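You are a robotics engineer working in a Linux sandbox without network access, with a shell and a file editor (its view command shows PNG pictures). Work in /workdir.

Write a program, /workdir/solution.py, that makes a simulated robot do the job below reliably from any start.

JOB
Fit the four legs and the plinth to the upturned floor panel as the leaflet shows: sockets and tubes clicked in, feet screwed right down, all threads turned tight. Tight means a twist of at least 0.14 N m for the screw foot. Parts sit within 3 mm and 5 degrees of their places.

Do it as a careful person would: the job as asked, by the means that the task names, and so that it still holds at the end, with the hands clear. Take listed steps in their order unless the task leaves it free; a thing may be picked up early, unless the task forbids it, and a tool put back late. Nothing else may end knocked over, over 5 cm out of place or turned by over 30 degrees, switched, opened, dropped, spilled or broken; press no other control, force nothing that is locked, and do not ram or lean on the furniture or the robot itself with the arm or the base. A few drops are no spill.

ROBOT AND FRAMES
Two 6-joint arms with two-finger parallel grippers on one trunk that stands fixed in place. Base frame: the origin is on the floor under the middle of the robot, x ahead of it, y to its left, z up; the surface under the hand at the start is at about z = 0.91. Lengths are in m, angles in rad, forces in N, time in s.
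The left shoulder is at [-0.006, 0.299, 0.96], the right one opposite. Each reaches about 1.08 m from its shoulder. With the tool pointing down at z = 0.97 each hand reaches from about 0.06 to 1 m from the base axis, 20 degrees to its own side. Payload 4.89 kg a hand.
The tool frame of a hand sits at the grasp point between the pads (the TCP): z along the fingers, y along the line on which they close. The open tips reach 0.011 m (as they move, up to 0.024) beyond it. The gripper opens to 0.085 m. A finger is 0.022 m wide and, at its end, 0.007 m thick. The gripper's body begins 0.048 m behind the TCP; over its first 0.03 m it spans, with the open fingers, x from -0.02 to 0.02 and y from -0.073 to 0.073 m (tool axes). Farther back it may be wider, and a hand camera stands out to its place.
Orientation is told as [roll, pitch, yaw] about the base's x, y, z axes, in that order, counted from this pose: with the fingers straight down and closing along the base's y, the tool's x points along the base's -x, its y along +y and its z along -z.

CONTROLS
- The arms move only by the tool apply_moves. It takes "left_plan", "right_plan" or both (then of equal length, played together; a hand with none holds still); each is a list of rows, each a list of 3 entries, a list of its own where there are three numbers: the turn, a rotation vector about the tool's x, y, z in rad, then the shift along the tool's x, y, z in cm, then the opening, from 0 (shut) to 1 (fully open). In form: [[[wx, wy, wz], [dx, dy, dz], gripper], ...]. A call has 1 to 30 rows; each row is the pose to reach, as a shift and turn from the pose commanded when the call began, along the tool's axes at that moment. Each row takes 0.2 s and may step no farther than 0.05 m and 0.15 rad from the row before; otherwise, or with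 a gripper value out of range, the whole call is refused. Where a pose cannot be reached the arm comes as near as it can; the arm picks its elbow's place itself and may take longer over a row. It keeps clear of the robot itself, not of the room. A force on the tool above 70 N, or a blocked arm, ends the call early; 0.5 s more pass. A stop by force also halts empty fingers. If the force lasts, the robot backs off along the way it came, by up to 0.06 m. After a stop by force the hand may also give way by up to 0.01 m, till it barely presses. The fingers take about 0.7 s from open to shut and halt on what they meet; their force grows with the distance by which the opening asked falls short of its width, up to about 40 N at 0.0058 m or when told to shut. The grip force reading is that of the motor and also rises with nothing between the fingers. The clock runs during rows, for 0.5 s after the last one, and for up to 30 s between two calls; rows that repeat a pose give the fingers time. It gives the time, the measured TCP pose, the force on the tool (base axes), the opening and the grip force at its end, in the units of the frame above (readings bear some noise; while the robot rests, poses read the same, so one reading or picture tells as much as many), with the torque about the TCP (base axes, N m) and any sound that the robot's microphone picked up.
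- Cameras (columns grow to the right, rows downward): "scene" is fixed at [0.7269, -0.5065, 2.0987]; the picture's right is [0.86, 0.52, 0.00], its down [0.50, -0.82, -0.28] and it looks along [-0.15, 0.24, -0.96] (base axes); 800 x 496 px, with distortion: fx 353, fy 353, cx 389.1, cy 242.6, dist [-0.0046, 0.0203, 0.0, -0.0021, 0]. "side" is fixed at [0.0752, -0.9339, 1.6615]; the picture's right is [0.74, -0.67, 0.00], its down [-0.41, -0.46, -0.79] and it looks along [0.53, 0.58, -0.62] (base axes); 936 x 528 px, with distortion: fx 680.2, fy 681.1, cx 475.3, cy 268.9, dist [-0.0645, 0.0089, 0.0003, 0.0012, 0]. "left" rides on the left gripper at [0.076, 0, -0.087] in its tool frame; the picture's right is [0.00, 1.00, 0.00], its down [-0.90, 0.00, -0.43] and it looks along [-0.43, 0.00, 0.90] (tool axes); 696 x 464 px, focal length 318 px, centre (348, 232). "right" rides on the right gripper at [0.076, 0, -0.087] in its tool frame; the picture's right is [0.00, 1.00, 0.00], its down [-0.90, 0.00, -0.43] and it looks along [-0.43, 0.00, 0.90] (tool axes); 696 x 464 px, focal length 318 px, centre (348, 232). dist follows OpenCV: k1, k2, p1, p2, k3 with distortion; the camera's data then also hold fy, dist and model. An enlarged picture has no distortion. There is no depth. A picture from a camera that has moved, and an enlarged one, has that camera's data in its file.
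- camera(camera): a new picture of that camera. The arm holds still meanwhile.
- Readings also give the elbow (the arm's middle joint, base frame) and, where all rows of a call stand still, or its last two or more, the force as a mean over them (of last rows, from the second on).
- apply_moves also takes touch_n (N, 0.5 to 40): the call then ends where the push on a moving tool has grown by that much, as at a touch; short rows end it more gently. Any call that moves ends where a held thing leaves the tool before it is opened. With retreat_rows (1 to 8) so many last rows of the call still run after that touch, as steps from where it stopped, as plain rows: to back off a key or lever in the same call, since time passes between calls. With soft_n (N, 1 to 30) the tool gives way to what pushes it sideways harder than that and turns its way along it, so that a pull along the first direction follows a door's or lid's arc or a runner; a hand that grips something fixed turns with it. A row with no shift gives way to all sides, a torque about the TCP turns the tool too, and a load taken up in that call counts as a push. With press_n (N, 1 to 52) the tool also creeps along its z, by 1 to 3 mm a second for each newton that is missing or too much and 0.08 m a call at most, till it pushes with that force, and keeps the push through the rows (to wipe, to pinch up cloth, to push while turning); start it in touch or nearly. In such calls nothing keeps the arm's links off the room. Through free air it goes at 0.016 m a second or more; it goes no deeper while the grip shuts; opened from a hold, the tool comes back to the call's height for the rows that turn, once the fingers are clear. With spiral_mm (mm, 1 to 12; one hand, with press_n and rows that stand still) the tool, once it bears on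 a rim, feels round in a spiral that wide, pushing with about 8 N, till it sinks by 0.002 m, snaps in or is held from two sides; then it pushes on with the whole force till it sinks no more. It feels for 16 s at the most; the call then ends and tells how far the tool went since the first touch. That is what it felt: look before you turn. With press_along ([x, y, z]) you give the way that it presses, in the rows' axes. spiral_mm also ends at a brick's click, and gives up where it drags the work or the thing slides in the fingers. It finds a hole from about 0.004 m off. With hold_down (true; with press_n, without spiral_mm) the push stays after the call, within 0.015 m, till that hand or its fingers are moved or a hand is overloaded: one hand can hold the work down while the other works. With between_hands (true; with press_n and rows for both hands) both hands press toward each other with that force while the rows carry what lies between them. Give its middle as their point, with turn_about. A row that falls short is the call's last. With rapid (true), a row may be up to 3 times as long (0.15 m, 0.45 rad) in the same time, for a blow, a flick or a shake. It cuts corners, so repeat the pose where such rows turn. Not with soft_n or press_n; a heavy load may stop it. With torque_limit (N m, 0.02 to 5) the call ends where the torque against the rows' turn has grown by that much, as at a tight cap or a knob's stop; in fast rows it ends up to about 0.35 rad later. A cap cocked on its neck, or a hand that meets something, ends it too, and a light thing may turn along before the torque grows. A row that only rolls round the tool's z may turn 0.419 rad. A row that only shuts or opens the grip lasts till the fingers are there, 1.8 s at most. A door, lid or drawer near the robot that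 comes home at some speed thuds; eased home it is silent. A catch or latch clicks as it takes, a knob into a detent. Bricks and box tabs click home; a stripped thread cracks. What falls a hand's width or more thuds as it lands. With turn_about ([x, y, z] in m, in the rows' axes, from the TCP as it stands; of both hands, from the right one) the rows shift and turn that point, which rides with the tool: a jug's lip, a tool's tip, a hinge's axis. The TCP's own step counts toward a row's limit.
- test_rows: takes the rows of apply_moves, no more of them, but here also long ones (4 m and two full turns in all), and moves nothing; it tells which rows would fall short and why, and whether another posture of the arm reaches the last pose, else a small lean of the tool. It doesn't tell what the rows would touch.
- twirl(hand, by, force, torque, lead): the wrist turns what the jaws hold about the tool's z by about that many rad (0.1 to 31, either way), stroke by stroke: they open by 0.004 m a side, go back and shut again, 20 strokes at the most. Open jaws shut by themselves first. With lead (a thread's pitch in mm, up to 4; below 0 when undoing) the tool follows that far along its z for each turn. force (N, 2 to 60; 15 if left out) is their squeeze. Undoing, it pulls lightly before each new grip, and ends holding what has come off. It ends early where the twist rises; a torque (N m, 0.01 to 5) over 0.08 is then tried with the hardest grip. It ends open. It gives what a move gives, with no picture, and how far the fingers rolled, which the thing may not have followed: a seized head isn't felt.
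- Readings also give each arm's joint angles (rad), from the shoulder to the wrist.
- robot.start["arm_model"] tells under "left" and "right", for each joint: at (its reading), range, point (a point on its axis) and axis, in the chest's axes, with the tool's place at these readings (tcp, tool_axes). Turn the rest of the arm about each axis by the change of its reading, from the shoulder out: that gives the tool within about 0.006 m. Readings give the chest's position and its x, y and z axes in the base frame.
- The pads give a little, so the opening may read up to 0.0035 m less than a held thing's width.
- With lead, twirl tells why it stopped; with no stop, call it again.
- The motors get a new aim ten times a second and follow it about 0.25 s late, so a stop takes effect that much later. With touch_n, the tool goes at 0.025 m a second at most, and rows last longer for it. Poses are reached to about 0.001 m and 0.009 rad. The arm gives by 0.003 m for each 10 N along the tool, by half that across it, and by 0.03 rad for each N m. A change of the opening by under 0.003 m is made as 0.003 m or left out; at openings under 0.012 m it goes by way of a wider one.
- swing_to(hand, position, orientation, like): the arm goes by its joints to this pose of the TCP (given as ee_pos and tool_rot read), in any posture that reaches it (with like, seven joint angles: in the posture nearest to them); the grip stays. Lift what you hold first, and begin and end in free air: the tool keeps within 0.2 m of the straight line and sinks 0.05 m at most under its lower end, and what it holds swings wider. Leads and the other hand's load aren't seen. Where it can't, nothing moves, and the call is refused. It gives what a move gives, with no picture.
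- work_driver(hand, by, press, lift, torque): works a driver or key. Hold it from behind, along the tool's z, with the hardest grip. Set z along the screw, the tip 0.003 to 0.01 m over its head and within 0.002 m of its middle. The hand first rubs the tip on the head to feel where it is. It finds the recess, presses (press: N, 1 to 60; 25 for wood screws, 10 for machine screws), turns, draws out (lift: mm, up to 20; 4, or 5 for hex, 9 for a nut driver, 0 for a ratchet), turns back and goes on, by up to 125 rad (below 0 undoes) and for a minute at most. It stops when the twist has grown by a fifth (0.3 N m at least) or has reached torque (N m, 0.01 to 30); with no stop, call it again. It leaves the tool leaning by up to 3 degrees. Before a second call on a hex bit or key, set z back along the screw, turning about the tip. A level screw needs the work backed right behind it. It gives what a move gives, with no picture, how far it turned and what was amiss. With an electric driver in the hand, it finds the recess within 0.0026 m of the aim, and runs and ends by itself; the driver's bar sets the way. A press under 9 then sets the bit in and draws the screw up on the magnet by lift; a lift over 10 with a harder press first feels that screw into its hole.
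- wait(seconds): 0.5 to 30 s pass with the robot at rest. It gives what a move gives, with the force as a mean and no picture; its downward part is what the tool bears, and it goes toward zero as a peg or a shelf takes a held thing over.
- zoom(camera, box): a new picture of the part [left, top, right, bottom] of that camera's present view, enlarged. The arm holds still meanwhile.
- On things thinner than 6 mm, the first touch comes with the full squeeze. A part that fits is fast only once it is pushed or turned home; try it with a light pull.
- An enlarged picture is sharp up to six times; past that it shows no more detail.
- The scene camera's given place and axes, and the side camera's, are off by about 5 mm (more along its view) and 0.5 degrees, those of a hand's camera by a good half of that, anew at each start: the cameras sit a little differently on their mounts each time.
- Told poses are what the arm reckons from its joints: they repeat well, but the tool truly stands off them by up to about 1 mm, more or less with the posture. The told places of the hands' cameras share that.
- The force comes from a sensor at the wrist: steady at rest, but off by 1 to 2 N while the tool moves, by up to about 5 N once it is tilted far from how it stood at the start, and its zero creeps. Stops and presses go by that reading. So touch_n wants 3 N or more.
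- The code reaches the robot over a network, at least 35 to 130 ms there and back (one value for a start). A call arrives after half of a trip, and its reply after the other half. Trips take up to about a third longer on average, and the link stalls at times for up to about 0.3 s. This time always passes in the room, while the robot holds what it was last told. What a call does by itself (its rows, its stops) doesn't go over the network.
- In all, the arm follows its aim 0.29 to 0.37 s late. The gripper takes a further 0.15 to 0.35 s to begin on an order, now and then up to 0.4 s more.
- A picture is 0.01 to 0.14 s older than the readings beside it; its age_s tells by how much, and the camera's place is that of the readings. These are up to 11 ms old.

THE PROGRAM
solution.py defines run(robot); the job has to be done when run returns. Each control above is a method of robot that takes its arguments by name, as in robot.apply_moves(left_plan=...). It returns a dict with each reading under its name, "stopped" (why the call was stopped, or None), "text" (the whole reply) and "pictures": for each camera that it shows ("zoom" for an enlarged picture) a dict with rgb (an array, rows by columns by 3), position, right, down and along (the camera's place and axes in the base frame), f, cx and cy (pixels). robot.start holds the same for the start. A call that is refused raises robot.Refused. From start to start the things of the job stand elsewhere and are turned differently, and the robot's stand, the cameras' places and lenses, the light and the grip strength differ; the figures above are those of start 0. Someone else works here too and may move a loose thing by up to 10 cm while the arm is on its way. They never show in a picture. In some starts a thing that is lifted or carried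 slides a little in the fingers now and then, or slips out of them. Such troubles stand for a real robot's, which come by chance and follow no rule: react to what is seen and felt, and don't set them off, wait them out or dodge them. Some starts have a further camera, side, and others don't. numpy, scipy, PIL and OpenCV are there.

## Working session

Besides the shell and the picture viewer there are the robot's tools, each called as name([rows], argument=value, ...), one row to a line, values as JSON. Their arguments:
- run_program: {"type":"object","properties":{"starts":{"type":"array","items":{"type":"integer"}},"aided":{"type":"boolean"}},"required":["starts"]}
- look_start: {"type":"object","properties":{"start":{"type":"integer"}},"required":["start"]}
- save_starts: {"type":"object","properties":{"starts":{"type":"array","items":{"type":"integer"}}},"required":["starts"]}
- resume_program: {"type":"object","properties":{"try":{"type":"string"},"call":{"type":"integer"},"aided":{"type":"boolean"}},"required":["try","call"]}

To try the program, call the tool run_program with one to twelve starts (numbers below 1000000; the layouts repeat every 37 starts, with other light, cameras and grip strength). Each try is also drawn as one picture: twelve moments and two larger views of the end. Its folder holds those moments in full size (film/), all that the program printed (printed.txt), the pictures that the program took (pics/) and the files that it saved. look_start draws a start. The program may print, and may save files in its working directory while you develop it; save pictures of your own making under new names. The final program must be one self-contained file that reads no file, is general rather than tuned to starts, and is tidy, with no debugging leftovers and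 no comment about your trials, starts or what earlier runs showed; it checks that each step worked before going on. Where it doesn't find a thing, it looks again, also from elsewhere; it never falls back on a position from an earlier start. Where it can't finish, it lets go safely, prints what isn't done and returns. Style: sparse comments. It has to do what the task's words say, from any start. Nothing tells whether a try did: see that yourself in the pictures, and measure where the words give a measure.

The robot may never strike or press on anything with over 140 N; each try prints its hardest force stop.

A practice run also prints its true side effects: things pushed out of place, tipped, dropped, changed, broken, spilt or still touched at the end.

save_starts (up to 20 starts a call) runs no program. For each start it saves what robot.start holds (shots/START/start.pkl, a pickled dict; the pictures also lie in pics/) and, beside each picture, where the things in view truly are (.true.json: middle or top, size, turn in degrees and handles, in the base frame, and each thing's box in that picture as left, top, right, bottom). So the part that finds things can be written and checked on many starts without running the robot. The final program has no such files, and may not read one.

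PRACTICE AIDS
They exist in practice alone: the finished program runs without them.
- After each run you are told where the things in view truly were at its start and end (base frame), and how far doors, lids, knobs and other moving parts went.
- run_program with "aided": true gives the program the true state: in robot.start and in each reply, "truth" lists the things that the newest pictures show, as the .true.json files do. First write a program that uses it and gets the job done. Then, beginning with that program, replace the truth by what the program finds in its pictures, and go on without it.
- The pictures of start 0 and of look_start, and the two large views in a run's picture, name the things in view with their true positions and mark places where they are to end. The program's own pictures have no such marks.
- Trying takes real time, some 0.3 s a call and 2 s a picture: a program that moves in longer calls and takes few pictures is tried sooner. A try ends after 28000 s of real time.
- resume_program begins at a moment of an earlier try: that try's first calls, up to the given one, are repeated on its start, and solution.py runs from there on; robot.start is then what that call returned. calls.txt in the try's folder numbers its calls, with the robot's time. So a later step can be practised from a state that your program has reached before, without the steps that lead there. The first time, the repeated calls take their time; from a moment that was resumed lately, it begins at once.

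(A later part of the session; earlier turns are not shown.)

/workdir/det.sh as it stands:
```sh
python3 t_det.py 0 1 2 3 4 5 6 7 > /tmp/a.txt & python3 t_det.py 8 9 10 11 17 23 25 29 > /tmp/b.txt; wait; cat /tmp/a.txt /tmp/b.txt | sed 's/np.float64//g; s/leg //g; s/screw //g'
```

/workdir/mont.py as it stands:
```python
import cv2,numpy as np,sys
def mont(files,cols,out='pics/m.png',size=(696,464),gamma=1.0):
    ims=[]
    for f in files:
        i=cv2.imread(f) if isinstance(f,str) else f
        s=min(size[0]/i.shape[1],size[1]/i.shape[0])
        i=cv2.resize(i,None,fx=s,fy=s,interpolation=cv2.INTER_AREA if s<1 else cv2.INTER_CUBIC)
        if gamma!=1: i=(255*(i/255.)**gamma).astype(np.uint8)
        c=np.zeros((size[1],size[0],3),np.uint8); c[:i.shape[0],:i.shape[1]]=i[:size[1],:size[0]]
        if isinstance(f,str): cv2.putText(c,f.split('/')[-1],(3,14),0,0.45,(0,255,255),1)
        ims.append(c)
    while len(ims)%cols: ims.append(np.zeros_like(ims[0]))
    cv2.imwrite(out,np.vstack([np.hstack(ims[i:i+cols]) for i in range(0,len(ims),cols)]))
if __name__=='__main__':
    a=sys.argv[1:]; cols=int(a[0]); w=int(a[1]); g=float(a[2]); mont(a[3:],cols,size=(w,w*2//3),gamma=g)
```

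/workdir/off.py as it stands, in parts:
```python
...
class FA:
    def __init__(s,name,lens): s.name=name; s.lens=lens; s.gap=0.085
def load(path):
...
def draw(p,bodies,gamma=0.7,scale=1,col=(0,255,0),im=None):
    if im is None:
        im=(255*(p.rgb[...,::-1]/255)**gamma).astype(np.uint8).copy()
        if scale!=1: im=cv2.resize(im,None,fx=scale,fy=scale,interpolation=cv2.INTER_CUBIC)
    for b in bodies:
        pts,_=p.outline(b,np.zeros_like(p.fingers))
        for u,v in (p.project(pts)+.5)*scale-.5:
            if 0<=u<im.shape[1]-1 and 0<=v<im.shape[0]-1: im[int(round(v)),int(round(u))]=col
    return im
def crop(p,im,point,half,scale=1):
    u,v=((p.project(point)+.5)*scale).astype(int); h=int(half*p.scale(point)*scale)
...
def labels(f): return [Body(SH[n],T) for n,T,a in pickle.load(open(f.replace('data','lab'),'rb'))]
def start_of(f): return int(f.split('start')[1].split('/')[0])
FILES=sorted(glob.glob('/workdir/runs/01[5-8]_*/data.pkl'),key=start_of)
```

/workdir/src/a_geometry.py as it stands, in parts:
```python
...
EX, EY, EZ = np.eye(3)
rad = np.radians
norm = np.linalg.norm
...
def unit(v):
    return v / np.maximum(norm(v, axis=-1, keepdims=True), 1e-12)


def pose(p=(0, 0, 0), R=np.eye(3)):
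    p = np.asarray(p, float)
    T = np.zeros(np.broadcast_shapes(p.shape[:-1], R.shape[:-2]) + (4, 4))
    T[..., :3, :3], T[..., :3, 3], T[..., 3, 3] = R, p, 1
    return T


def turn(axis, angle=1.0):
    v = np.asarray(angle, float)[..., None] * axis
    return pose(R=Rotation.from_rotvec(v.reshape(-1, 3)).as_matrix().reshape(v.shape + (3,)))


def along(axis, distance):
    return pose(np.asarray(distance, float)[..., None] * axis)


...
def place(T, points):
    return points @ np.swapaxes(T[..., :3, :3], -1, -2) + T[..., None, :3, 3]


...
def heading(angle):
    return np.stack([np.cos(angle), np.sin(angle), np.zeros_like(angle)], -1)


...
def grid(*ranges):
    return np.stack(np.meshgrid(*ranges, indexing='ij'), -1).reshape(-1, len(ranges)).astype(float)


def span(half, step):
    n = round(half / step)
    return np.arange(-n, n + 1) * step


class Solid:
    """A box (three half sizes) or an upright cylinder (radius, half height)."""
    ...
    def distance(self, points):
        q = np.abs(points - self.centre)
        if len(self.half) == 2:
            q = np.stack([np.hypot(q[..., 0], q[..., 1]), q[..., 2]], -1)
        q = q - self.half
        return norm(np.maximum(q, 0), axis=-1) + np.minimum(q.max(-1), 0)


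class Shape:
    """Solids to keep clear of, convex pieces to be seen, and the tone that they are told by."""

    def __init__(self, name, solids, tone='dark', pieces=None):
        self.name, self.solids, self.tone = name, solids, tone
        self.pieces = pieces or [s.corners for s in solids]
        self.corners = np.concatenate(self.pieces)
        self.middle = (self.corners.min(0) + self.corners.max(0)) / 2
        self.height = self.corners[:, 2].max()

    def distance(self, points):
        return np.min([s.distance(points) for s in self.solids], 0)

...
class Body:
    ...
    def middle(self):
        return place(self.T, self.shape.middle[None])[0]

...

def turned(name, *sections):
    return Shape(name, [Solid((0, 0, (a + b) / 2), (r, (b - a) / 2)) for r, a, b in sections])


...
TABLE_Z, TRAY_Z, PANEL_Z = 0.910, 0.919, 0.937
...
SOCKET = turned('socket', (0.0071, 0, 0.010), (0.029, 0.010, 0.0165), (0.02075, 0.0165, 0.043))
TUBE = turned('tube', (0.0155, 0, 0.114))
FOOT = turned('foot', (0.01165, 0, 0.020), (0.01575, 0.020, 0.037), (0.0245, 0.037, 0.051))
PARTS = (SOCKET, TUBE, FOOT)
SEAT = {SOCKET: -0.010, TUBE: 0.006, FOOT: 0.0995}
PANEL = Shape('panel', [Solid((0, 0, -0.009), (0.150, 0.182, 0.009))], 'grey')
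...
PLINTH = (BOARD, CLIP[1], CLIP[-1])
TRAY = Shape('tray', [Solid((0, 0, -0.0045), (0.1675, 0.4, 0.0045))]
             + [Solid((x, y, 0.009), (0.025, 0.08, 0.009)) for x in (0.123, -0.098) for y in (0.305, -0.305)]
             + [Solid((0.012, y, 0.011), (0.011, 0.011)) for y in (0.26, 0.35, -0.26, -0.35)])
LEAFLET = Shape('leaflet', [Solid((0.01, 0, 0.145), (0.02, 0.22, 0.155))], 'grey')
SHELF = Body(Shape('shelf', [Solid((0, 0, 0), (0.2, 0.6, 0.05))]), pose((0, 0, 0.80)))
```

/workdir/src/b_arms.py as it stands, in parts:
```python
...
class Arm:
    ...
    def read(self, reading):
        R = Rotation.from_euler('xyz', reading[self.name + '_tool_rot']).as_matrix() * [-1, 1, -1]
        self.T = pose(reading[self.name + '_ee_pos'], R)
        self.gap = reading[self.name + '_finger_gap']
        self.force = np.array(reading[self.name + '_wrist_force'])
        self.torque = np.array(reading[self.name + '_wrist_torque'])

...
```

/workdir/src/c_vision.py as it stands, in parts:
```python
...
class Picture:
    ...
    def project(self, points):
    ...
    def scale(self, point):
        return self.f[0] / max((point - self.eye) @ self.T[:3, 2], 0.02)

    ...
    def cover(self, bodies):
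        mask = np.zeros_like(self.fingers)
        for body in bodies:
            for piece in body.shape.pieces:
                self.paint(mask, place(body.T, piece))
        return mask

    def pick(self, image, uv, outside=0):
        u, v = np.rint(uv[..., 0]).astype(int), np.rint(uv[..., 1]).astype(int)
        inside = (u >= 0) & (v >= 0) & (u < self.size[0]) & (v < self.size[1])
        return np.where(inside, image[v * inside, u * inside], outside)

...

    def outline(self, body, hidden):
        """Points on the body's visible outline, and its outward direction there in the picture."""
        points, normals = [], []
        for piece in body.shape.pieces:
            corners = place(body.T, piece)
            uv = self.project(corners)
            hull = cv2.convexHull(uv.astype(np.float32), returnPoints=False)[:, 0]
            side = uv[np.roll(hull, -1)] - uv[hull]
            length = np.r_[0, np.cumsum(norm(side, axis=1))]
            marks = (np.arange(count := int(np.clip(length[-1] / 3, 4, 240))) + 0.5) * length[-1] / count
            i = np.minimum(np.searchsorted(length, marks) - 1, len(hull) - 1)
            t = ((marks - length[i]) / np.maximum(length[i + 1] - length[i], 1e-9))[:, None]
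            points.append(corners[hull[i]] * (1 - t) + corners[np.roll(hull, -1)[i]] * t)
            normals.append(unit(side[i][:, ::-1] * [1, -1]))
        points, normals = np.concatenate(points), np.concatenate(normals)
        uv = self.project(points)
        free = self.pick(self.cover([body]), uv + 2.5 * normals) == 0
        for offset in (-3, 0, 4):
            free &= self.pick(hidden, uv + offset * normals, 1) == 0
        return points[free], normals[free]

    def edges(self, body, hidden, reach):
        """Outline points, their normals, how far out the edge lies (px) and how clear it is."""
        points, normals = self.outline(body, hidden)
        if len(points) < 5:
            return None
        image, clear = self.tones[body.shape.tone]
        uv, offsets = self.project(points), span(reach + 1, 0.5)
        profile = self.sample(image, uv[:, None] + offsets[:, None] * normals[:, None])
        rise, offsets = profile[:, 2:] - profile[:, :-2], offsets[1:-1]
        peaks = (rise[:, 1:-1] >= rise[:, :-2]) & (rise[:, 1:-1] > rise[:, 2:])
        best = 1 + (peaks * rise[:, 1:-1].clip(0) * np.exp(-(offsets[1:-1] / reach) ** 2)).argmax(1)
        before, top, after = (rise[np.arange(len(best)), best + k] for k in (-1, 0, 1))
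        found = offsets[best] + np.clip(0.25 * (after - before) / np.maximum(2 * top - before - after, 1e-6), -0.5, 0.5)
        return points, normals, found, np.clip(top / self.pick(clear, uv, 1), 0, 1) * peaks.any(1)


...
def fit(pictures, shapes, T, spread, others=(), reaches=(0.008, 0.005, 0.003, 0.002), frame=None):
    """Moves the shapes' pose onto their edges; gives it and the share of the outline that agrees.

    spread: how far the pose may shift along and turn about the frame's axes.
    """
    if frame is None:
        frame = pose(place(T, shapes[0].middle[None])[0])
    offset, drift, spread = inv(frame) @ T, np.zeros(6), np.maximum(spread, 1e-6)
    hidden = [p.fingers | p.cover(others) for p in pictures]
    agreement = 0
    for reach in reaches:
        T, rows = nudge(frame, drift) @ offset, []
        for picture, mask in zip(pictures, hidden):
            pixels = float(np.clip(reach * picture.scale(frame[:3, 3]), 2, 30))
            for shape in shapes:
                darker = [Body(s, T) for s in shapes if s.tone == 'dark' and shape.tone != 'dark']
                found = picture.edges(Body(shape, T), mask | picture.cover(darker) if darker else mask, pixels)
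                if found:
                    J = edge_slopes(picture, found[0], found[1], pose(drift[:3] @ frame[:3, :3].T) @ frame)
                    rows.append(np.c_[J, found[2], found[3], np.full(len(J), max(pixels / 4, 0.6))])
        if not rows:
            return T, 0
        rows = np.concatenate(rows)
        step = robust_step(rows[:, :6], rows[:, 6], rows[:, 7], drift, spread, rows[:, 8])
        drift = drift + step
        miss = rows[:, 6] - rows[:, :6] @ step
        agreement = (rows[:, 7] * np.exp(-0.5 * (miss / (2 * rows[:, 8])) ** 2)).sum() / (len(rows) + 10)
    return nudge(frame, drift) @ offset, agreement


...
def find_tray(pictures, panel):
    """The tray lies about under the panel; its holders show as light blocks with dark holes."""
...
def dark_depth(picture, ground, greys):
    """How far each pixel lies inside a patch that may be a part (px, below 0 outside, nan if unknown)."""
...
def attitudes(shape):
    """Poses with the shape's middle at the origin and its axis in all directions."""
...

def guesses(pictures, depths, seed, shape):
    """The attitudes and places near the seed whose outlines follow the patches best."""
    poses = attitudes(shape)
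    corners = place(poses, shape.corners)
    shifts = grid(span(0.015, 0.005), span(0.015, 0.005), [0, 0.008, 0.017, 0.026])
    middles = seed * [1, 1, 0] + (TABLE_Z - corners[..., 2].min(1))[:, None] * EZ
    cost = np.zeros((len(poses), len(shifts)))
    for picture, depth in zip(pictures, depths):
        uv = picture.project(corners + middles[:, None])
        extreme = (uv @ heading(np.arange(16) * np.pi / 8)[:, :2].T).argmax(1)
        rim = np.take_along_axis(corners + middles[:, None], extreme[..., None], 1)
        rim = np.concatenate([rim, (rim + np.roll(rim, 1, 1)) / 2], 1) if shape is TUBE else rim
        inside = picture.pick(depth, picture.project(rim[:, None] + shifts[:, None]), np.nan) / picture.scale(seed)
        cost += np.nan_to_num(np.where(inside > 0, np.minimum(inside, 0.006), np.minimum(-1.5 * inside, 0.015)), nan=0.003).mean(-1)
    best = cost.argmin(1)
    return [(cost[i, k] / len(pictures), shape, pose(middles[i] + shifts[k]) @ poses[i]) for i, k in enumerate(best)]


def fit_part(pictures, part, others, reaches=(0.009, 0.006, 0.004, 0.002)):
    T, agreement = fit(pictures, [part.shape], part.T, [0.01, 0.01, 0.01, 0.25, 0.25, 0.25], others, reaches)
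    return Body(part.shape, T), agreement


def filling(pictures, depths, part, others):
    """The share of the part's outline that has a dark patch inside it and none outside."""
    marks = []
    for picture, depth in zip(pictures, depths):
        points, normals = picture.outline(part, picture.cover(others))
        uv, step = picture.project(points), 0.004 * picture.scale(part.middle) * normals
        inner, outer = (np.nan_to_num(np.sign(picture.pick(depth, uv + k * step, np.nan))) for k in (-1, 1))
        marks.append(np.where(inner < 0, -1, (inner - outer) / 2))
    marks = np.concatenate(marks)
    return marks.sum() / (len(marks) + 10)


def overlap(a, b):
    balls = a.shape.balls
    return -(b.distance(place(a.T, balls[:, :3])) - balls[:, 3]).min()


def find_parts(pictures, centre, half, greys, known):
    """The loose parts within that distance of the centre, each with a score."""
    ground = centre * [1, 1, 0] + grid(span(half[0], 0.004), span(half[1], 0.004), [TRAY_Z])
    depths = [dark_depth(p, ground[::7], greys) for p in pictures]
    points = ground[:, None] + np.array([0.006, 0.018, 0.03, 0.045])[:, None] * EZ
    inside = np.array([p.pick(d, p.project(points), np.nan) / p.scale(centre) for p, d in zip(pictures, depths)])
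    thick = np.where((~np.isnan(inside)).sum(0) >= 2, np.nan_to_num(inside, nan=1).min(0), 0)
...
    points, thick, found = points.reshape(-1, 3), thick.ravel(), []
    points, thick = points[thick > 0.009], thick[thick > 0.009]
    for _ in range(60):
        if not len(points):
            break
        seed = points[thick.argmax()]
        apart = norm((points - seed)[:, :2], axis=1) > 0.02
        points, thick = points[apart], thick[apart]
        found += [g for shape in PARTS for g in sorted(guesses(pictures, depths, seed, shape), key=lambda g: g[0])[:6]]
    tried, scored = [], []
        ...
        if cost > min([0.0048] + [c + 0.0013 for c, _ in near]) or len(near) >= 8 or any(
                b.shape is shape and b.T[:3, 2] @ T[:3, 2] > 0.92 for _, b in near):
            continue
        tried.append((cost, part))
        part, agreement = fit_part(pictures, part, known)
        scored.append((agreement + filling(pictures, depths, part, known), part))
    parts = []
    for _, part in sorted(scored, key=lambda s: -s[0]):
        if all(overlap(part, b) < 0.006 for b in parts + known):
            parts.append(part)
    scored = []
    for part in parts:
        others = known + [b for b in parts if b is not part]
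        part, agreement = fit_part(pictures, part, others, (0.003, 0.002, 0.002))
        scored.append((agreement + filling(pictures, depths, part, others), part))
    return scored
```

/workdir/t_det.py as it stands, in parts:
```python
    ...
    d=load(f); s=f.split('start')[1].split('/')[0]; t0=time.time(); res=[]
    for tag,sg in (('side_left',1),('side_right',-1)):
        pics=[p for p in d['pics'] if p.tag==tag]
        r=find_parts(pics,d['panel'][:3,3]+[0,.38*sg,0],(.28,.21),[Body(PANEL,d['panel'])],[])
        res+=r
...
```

View /workdir/pics/m.png

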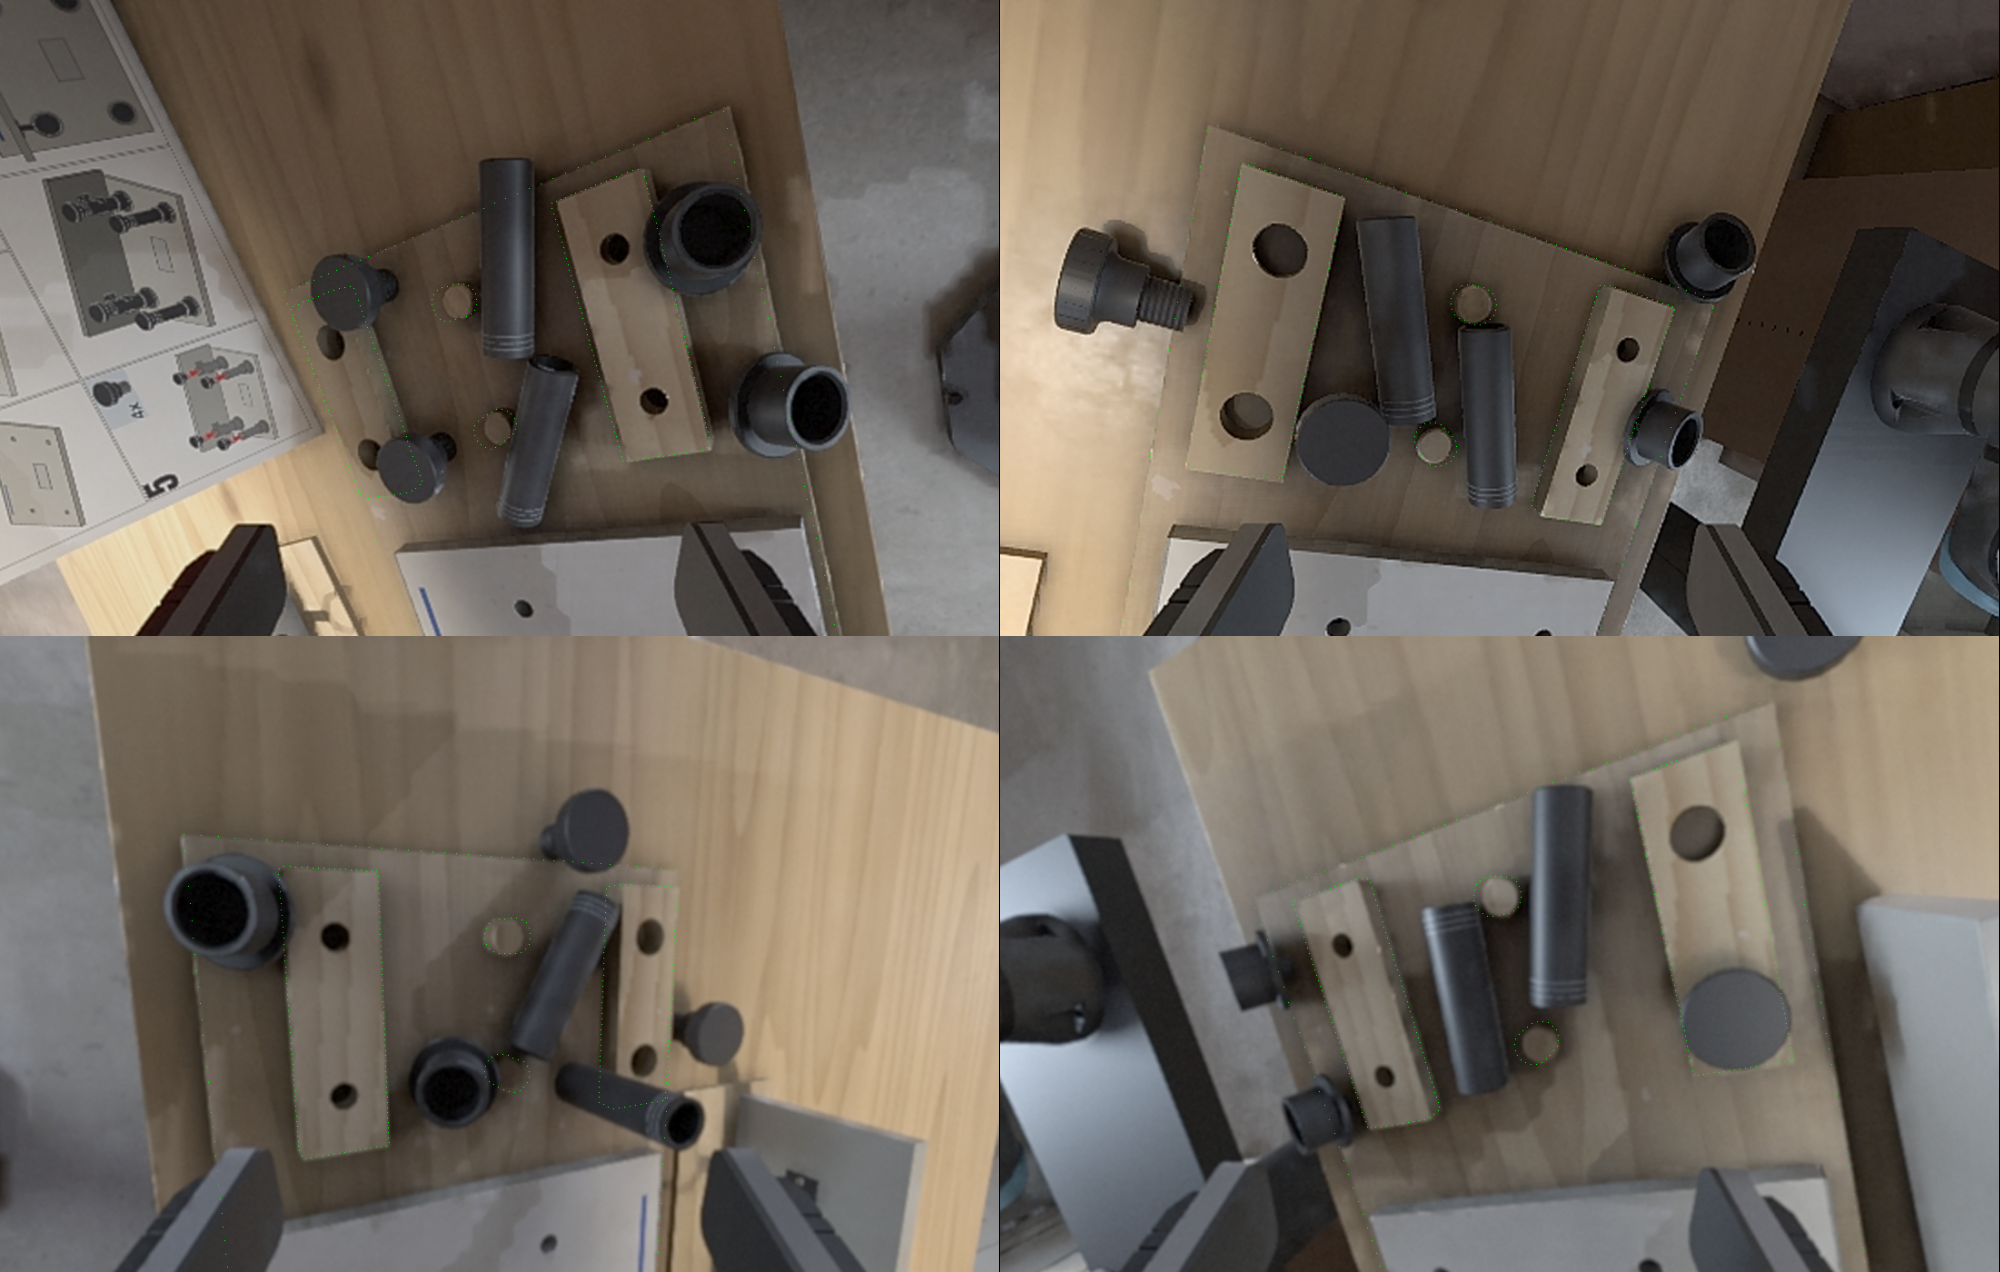

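```bash
cd /workdir && cat > t_tmp.py <<'EOF'
from off import *
# radial/axial geometry of the socket from labelled views: overlay candidate mouth radius
ims=[]
for s,zs in ((25,105),(3,34),(0,47),(4,47)):
    f=[f for f in FILES if start_of(f)==s][0]; d=load(f)
    b=[b for b in labels(f) if b.shape is SOCKET and abs(np.degrees(np.arccos(b.T[2,2]))-zs)<3][0]
    pics=[p for p in d['pics'] if p.tag==('side_left' if b.middle[1]>d['panel'][1,3] else 'side_right')]
    for p in pics:
        im=draw(p,[b,Body(Shape('m',[Solid((0,0,.043),(.016,0))]),b.T)],scale=8,gamma=.55); g=(im==(0,255,0)).all(2).astype(np.uint8); im[cv2.dilate(g,np.ones((3,3)))>0]=(0,255,0)
        ims.append(crop(p,im,b.middle,.042,8))
mont(ims,4,size=(440,440))
EOF
sed -i 's/big=cv2.copyMakeBorder(im,2000,2000,2000,2000,0); u,v=np.clip(\[u,v\],-1500,im.shape\[1\]+1000)/return cv2.getRectSubPix(im,(2*h,2*h),(float(u),float(v)))/; /return big\[v-h/d' off.py; python3 t_tmp.py
```

```text
(no output)
```

View /workdir/pics/m.png

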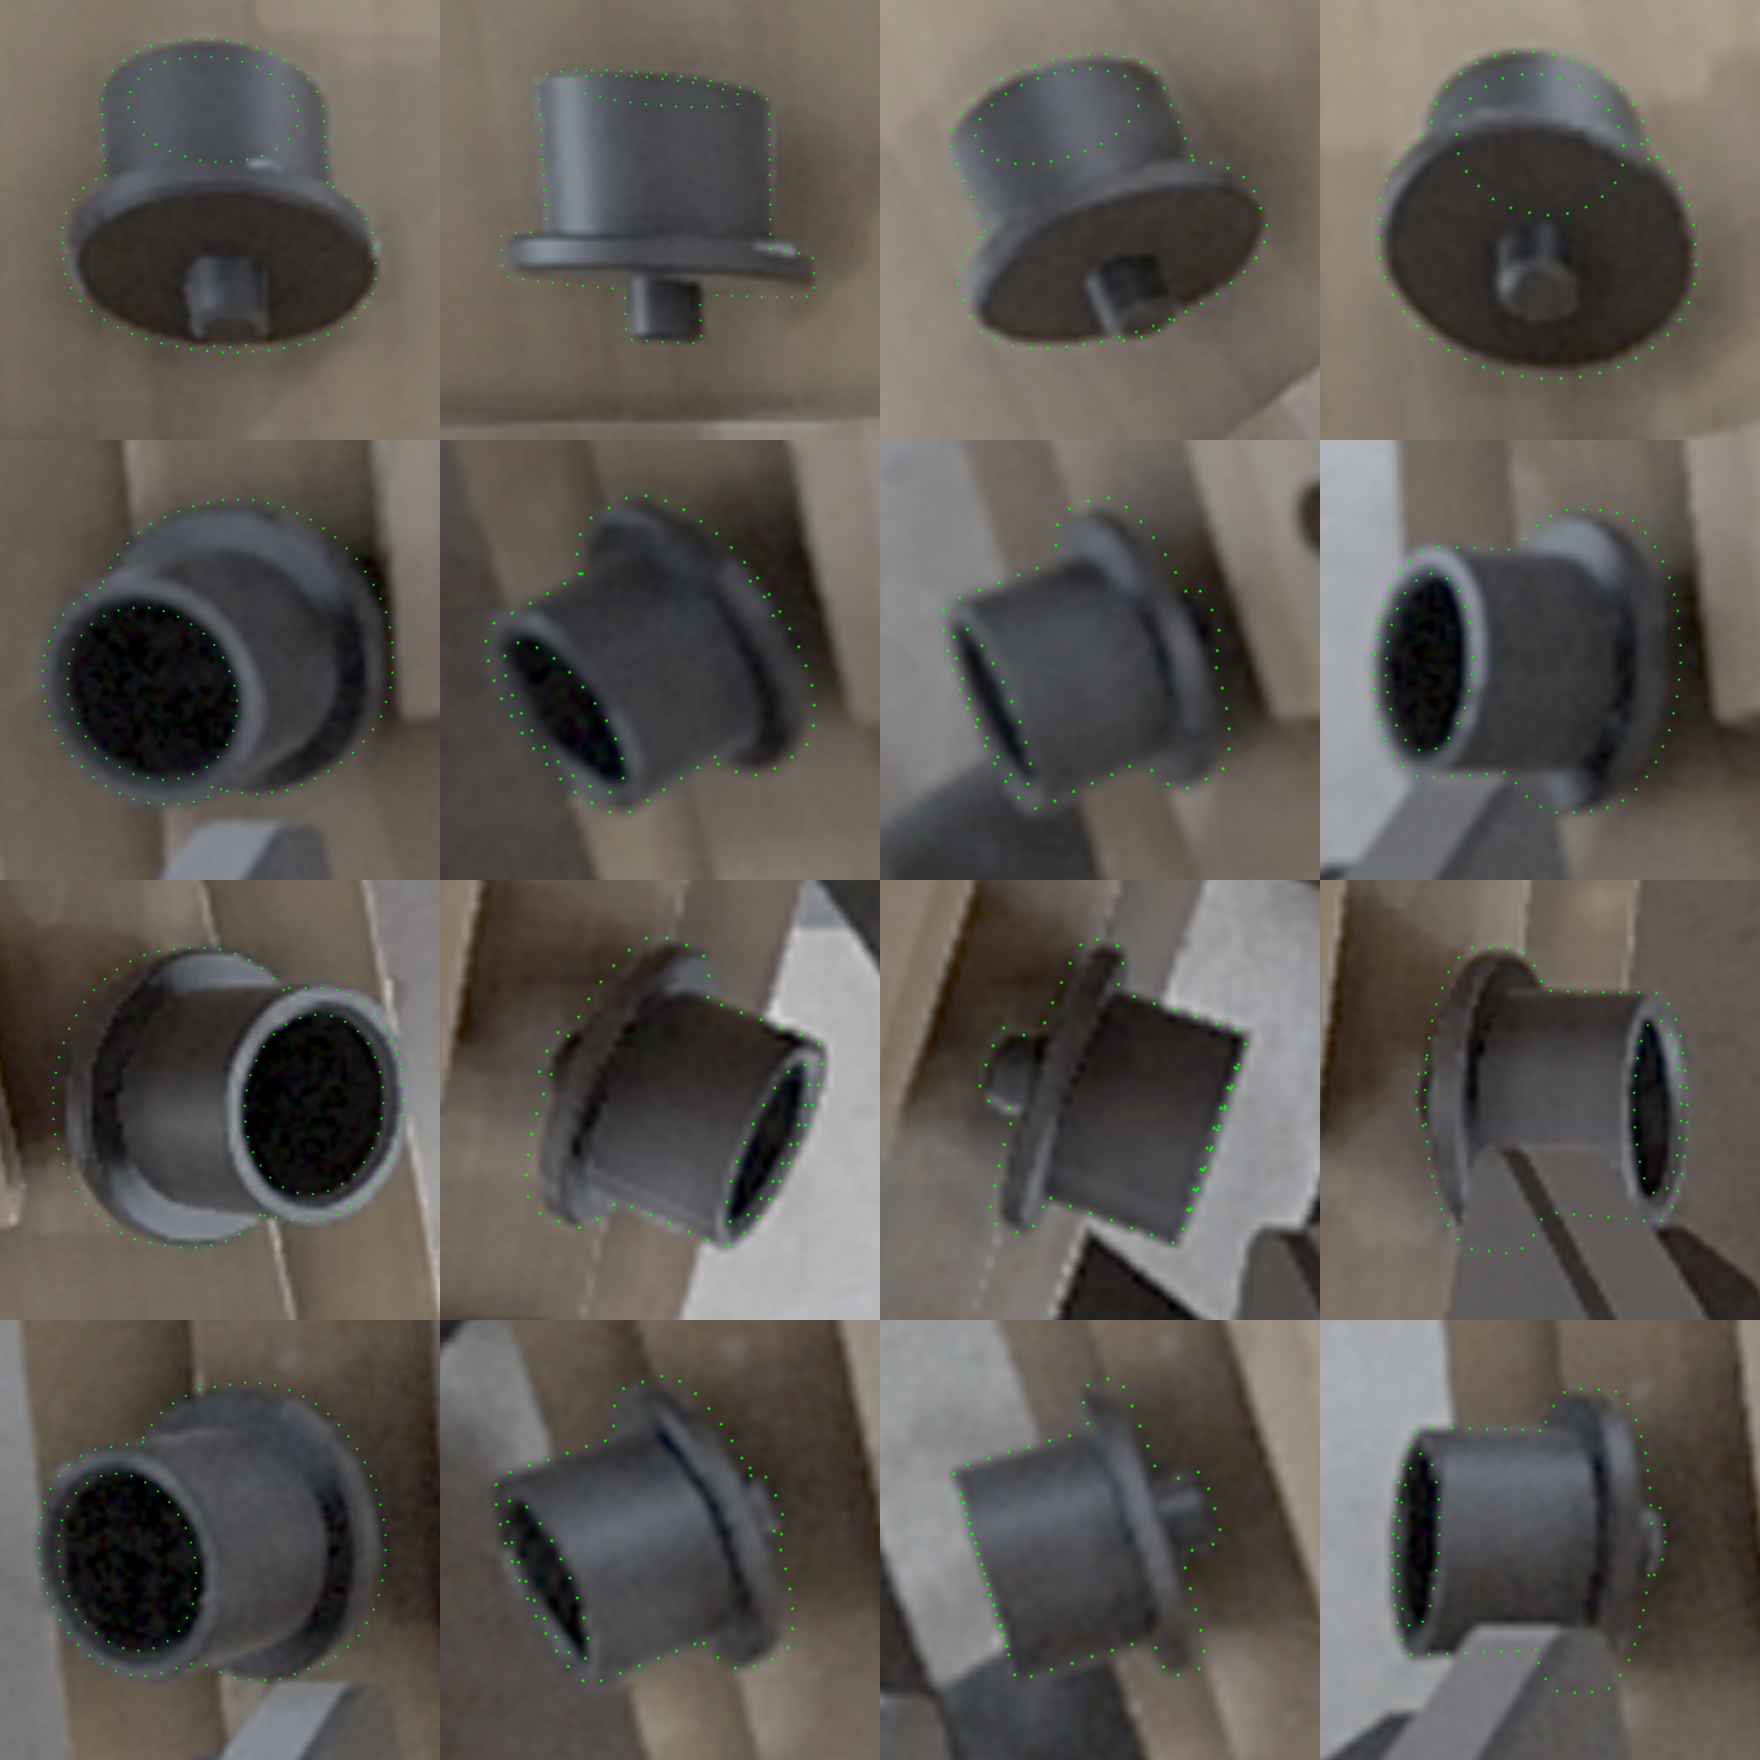

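```bash
cd /workdir && sed -i "s/^SOCKET = turned.*/SOCKET = turned('socket', (0.0071, 0, 0.012), (0.028, 0.012, 0.017), (0.02075, 0.017, 0.043))/; s/SOCKET: -0.010,/SOCKET: -0.0105,/" src/a_geometry.py && cat > t_tmp.py <<'EOF'
from off import *
ims=[]
for s,sh,zs in ((1,FOOT,84),(10,FOOT,71),(23,FOOT,180),(2,TUBE,0)):
    f=[f for f in FILES if start_of(f)==s][0]; d=load(f)
    b=[b for b in labels(f) if b.shape is sh and abs(np.degrees(np.arccos(b.T[2,2]))-zs)<3][0]
    pics=[p for p in d['pics'] if p.tag==('side_left' if b.middle[1]>d['panel'][1,3] else 'side_right')]
    for p in pics:
        im=draw(p,[b]+([Body(Shape('m',[Solid((0,0,.114),(.012,0))]),b.T)] if sh is TUBE else []),scale=8,gamma=.55); g=(im==(0,255,0)).all(2).astype(np.uint8); im[cv2.dilate(g,np.ones((3,3)))>0]=(0,255,0)
        ims.append(crop(p,im,b.middle+(.03*EZ if sh is TUBE else 0),.042,8))
mont(ims,4,size=(380,380))
EOF
python3 t_tmp.py
```

```text
(no output)
```

View /workdir/pics/m.png

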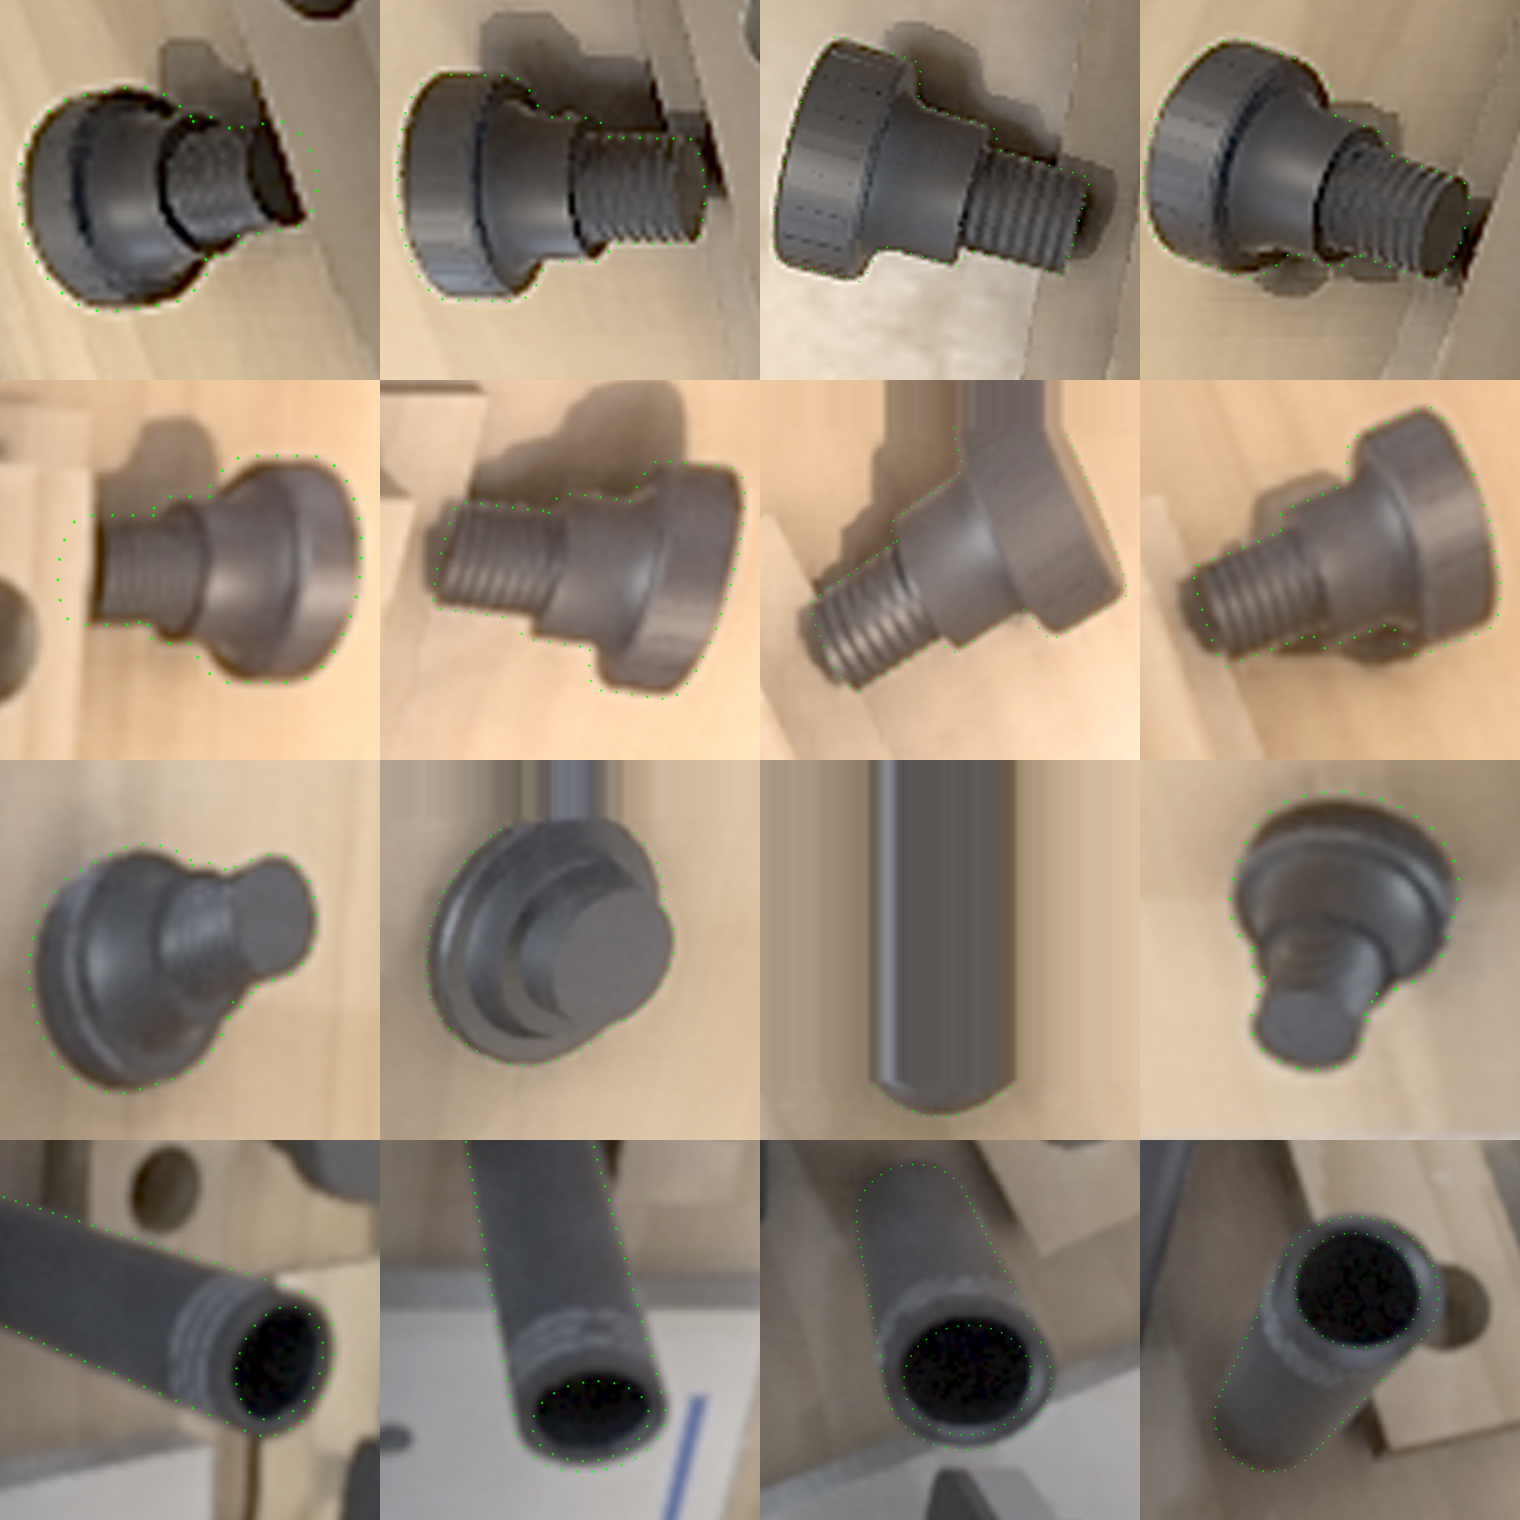

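```bash
cd /workdir && python3 - <<'EOF'
s=open('src/a_geometry.py').read()
s=s.replace("""    def __init__(self, name, solids, tone='dark', pieces=None):
        self.name, self.solids, self.tone = name, solids, tone
""","""    def __init__(self, name, solids, tone='dark', pieces=None, mouths=(), facing=0):
        self.name, self.solids, self.tone, self.facing = name, solids, tone, facing
        self.mouths = [Shape('mouth', [Solid((0, 0, z), (r, 0))], facing=1 if z else -1) for r, z in mouths]
""")
s=s.replace("""def turned(name, *sections):
    return Shape(name, [Solid((0, 0, (a + b) / 2), (r, (b - a) / 2)) for r, a, b in sections])""","""def turned(name, *sections, mouths=()):
    return Shape(name, [Solid((0, 0, (a + b) / 2), (r, (b - a) / 2)) for r, a, b in sections], mouths=mouths)""")
s=s.replace("(0.02075, 0.017, 0.043))","(0.02075, 0.017, 0.043), mouths=[(0.0161, 0.043)])")
s=s.replace("TUBE = turned('tube', (0.0155, 0, 0.114))","TUBE = turned('tube', (0.0155, 0, 0.114), mouths=[(0.012, 0), (0.012, 0.114)])")
s=s.replace("(0.0245, 0.037, 0.051))","(0.024, 0.037, 0.051))")
s=s.replace("""(0.011, 0.011)) for y in (0.26, 0.35, -0.26, -0.35)])""","""(0.011, 0.011)) for y in (0.26, 0.35, -0.26, -0.35)], 'wood')""")
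s=s.replace("[Solid((0, 0, 0), (0.2, 0.6, 0.05))]), pose","[Solid((0, 0, 0), (0.2, 0.6, 0.05))], 'wood'), pose")
open('src/a_geometry.py','w').write(s)

s=open('src/c_vision.py').read()
a=s.index("    def outline(self"); b=s.index("        image, clear = self.tones")
s=s[:a]+'''    def outline(self, body):
        """Points on the body's outline, and its outward direction there in the picture."""
        points, normals = [np.zeros((0, 3))], [np.zeros((0, 2))]
        if body.shape.facing and body.shape.facing * unit(self.eye - body.middle) @ body.T[:3, 2] < 0.25:
            return points[0], normals[0]
        for piece in body.shape.pieces:
            corners = place(body.T, piece)
            uv = self.project(corners)
            hull = cv2.convexHull(uv.astype(np.float32), returnPoints=False)[:, 0]
            side = uv[np.roll(hull, -1)] - uv[hull]
            length = np.r_[0, np.cumsum(norm(side, axis=1))]
            count = int(np.clip(length[-1] / 3, 4, 240))
            marks = (np.arange(count) + 0.5) * length[-1] / count
            i = np.clip(np.searchsorted(length, marks) - 1, 0, len(hull) - 1)
            t = ((marks - length[i]) / np.maximum(length[i + 1] - length[i], 1e-9))[:, None]
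            points.append(corners[hull[i]] * (1 - t) + corners[np.roll(hull, -1)[i]] * t)
            normals.append(unit(side[i][:, ::-1] * [1, -1]))
        points, normals = np.concatenate(points), np.concatenate(normals)
        if len(body.shape.pieces) == 1:
            return points, normals
        free = self.pick(self.cover([body]), self.project(points) + 2.5 * normals) == 0
        return points[free], normals[free]

    def in_view(self, points, normals, hidden, screens):
        """Which outline points are clear of the hidden pixels and not behind one of the screens."""
        uv = self.project(points)
        free = np.all([self.pick(hidden, uv + offset * normals, 1) == 0 for offset in (-3, 0, 4)], 0)
        rays = points + np.array([0.006, 0.013, 0.022, 0.034])[:, None, None] * unit(self.eye - points)
        for body in screens:
            free &= body.distance(rays).min(0) > 0
        return free

    def edges(self, body, hidden, reach, screens=()):
        """Outline points in view, their normals, how far out the edge lies (px) and how clear it is."""
        points, normals = self.outline(body)
        free = self.in_view(points, normals, hidden, screens)
        points, normals = points[free], normals[free]
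        if len(points) < 5:
            return None
'''+s[b:]
s=s.replace("""    hidden = [p.fingers | p.cover(others) for p in pictures]
""","""    hidden = [p.fingers | p.cover(b for b in others if b.shape.tone == 'dark') for p in pictures]
    screens = [b for b in others if b.shape.tone != 'dark']
    shapes = list(shapes) + shapes[0].mouths
""")
s=s.replace("mask | picture.cover(darker) if darker else mask, pixels)","mask | picture.cover(darker) if darker else mask, pixels, screens)")
a=s.index("def guesses("); b=s.index("def fit_part(")
s=s[:a]+'''def guesses(pictures, depths, seed, shape):
    """The attitudes and places near the seed whose outlines follow the patches best."""
    poses = attitudes(shape)
    corners = place(poses, shape.corners)
    reach = (0.025, 0.01) if shape is TUBE else (0.015, 0.015)
    bearings = turn(EZ, np.arctan2(poses[:, 1, 2], poses[:, 0, 2]))
    shifts = place(bearings, grid(span(reach[0], 0.005), span(reach[1], 0.005), [0, 0.008, 0.017, 0.026]))
    middles = seed * [1, 1, 0] + (TABLE_Z - corners[..., 2].min(1))[:, None] * EZ
    corners = corners + middles[:, None]
    cost = np.zeros(shifts.shape[:2])
    for picture, depth in zip(pictures, depths):
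        extreme = (picture.project(corners) @ heading(np.arange(16) * np.pi / 8)[:, :2].T).argmax(1)
        rim = np.take_along_axis(corners, extreme[..., None], 1)
        if shape is TUBE:
            rim = np.concatenate([rim, (rim + np.roll(rim, 1, 1)) / 2], 1)
        inside = picture.pick(depth, picture.project(rim[:, None] + shifts[:, :, None]), np.nan) / picture.scale(seed)
        cost += np.nan_to_num(np.where(inside > 0, np.minimum(inside, 0.005), np.minimum(-inside, 0.012)), nan=0.003).mean(-1)
    return [(cost[i, k] / len(pictures), shape, pose(middles[i] + shifts[i, k]) @ poses[i]) for i, k in enumerate(cost.argmin(1))]


'''+s[b:]
a=s.index("def filling("); b=s.index("def overlap(")
s=s[:a]+'''def filling(pictures, depths, part, others):
    """The share of the part's outline that has a dark patch inside it and none outside."""
    marks = []
    for picture, depth in zip(pictures, depths):
        points, normals = picture.outline(part)
        uv, step = picture.project(points), 0.004 * picture.scale(part.middle) * normals
        inner, outer = (np.nan_to_num(np.sign(picture.pick(depth, uv + k * step, np.nan))) for k in (-1, 1))
        outer[picture.pick(picture.cover(b for b in others if b.shape.tone == 'dark'), uv + step) > 0] = -1
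        free = picture.in_view(points, normals, picture.fingers, [b for b in others if b.shape.tone != 'dark'])
        marks.append(np.where(free, np.where(inner < 0, -1, inner * (1 - outer) / 2), 0.2))
    return np.concatenate(marks).mean()


'''+s[b:]
s=s.replace("def find_parts(pictures, centre, half, greys, known):","def find_parts(pictures, centre, half, known):")
s=s.replace("depths = [dark_depth(p, ground[::7], greys) for p in pictures]","depths = [dark_depth(p, ground[::7], [b for b in known if b.shape is PANEL]) for p in pictures]")
s=s.replace("thick[np.any([b.distance(points) < 0.004 for b in greys + known], 0)] = 0\n    points, thick, found = points.reshape(-1, 3), thick.ravel(), []\n    points, thick = points[thick > 0.009], thick[thick > 0.009]",
"points, thick, found = points[thick > 0.008], thick[thick > 0.008], []\n    apart = np.all([b.distance(points) > 0.004 for b in known if b.shape is not TRAY], 0)\n    points, thick = points[apart], thick[apart]")
s=s.replace("for b in parts + known):\n            parts.append","for b in parts + known if b.shape is not TRAY):\n            parts.append")
open('src/c_vision.py','w').write(s)

s=open('off.py').read()
s=s.replace("pts,_=p.outline(b,np.zeros_like(p.fingers))","pts,_=p.outline(b)")
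open('off.py','w').write(s)
s=open('t_det.py').read()
s=s.replace("    for tag,sg in","    tray=Body(TRAY,find_tray([p for p in d['pics'] if p.tag.startswith('side')],d['panel']))\n    pl=[t for t in d['truth'] if t['name']=='plinth board'][0]; PT=pose(pl['centre'][:2]+[pl['centre'][2]-.0725])@turn(EZ,rad(pl['yaw']+90))@along(EX,-.0285)\n    for tag,sg in")
s=s.replace("[Body(PANEL,d['panel'])],[])","[Body(PANEL,d['panel']),tray,Body(LEAFLET,d['leaflet'])]+[Body(x,PT) for x in PLINTH])")
open('t_det.py','w').write(s)
EOF
bash det.sh
```

```text
0 20s err [2.5 2.3] minscore 1.38 extra [('tube', [0.77, 0.53, 0.92], (0.95)), ('tube', [0.72, 0.5, 0.96], (0.47)), ('foot', [0.39, -0.57, 0.93], (0.41)), ('tube', [0.78, -0.42, 0.99], (0.49)), ('socket', [0.8, -0.35, 0.96], (0.53)), ('foot', [0.58, -0.24, 0.93], (0.48))]
1 15s err [1.6 2.9] minscore 1.46 extra [('foot', [0.84, 0.58, 0.94], (0.7)), ('foot', [0.95, -0.29, 0.95], (0.54)), ('foot', [0.92, -0.33, 0.97], (0.44))]
2 13s err [3.6 3.3] minscore 1.27 extra []
3 14s err [2.9 2.8] minscore 1.31 extra [('socket', [0.92, 0.21, 0.95], (0.41)), ('foot', [0.71, -0.27, 0.94], (0.8)), ('socket', [0.71, -0.33, 0.93], (0.68))] tube[0.705, -0.301, 0.935] tilt90 -> socket e29.5 tilt91 sc0.68
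4 13s err [1.9 4.2] minscore 1.21 extra []
5 16s err [1.5 3.2] minscore 1.55 extra [('tube', [0.69, -0.39, 0.93], (0.92))] tube[0.683, -0.409, 0.935] tilt90 -> tube e20.2 tilt94 sc0.92
6 16s err [2.2 2. ] minscore 1.48 extra [('tube', [0.85, 0.57, 0.93], (0.79)), ('tube', [0.43, 0.28, 0.92], (0.7)), ('foot', [0.44, 0.2, 0.94], (0.49))] tube[0.615, 0.337, 0.935] tilt90 -> tube e5.6 tilt82 sc1.21
7 12s err [2.9 3.1] minscore 1.45 extra [] foot[0.711, 0.16, 0.945] tilt0 -> foot e3.3 tilt7 sc1.63
8 17s err [3.2 5.8] minscore 0.81 extra [('socket', [0.93, 0.2, 0.97], (0.55)), ('socket', [0.93, 0.16, 0.96], (0.53)), ('foot', [0.94, -0.34, 0.94], (0.46))]
9 15s err [1.4 1.9] minscore 1.41 extra [('tube', [0.45, -0.67, 0.95], (0.55))] tube[0.605, 0.166, 0.935] tilt90 -> tube e5.4 tilt97 sc1.31
10 15s err [2.6 3.2] minscore 1.29 extra [('tube', [0.89, 0.55, 0.96], (0.64)), ('socket', [0.49, -0.57, 0.94], (0.63))]
11 15s err [2.6 2.7] minscore 1.44 extra [('tube', [0.59, 0.32, 0.97], (0.4))]
17 11s err [3.3 2.2] minscore 1.36 extra [('foot', [1.03, 0.19, 0.96], (0.44))]
23 18s err [2.1 2.5] minscore 1.38 extra [('socket', [1.01, 0.42, 0.94], (0.6)), ('tube', [0.53, -0.75, 0.92], (0.82)), ('tube', [0.54, -0.69, 0.99], (0.59)), ('socket', [1.0, -0.33, 0.98], (0.51)), ('socket', [0.96, -0.5, 0.96], (0.49)), ('foot', [0.95, -0.46, 0.95], (0.43))]
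25 11s err [2.1 5.5] minscore 1.54 extra []
29 17s err [2.7 1.7] minscore 1.36 extra [('tube', [0.83, 0.57, 0.92], (0.68)), ('tube', [0.74, 0.56, 0.99], (0.48)), ('tube', [0.43, -0.56, 0.92], (0.67)), ('foot', [0.44, -0.54, 0.95], (0.46)), ('socket', [0.42, -0.26, 0.93], (0.46))]
```

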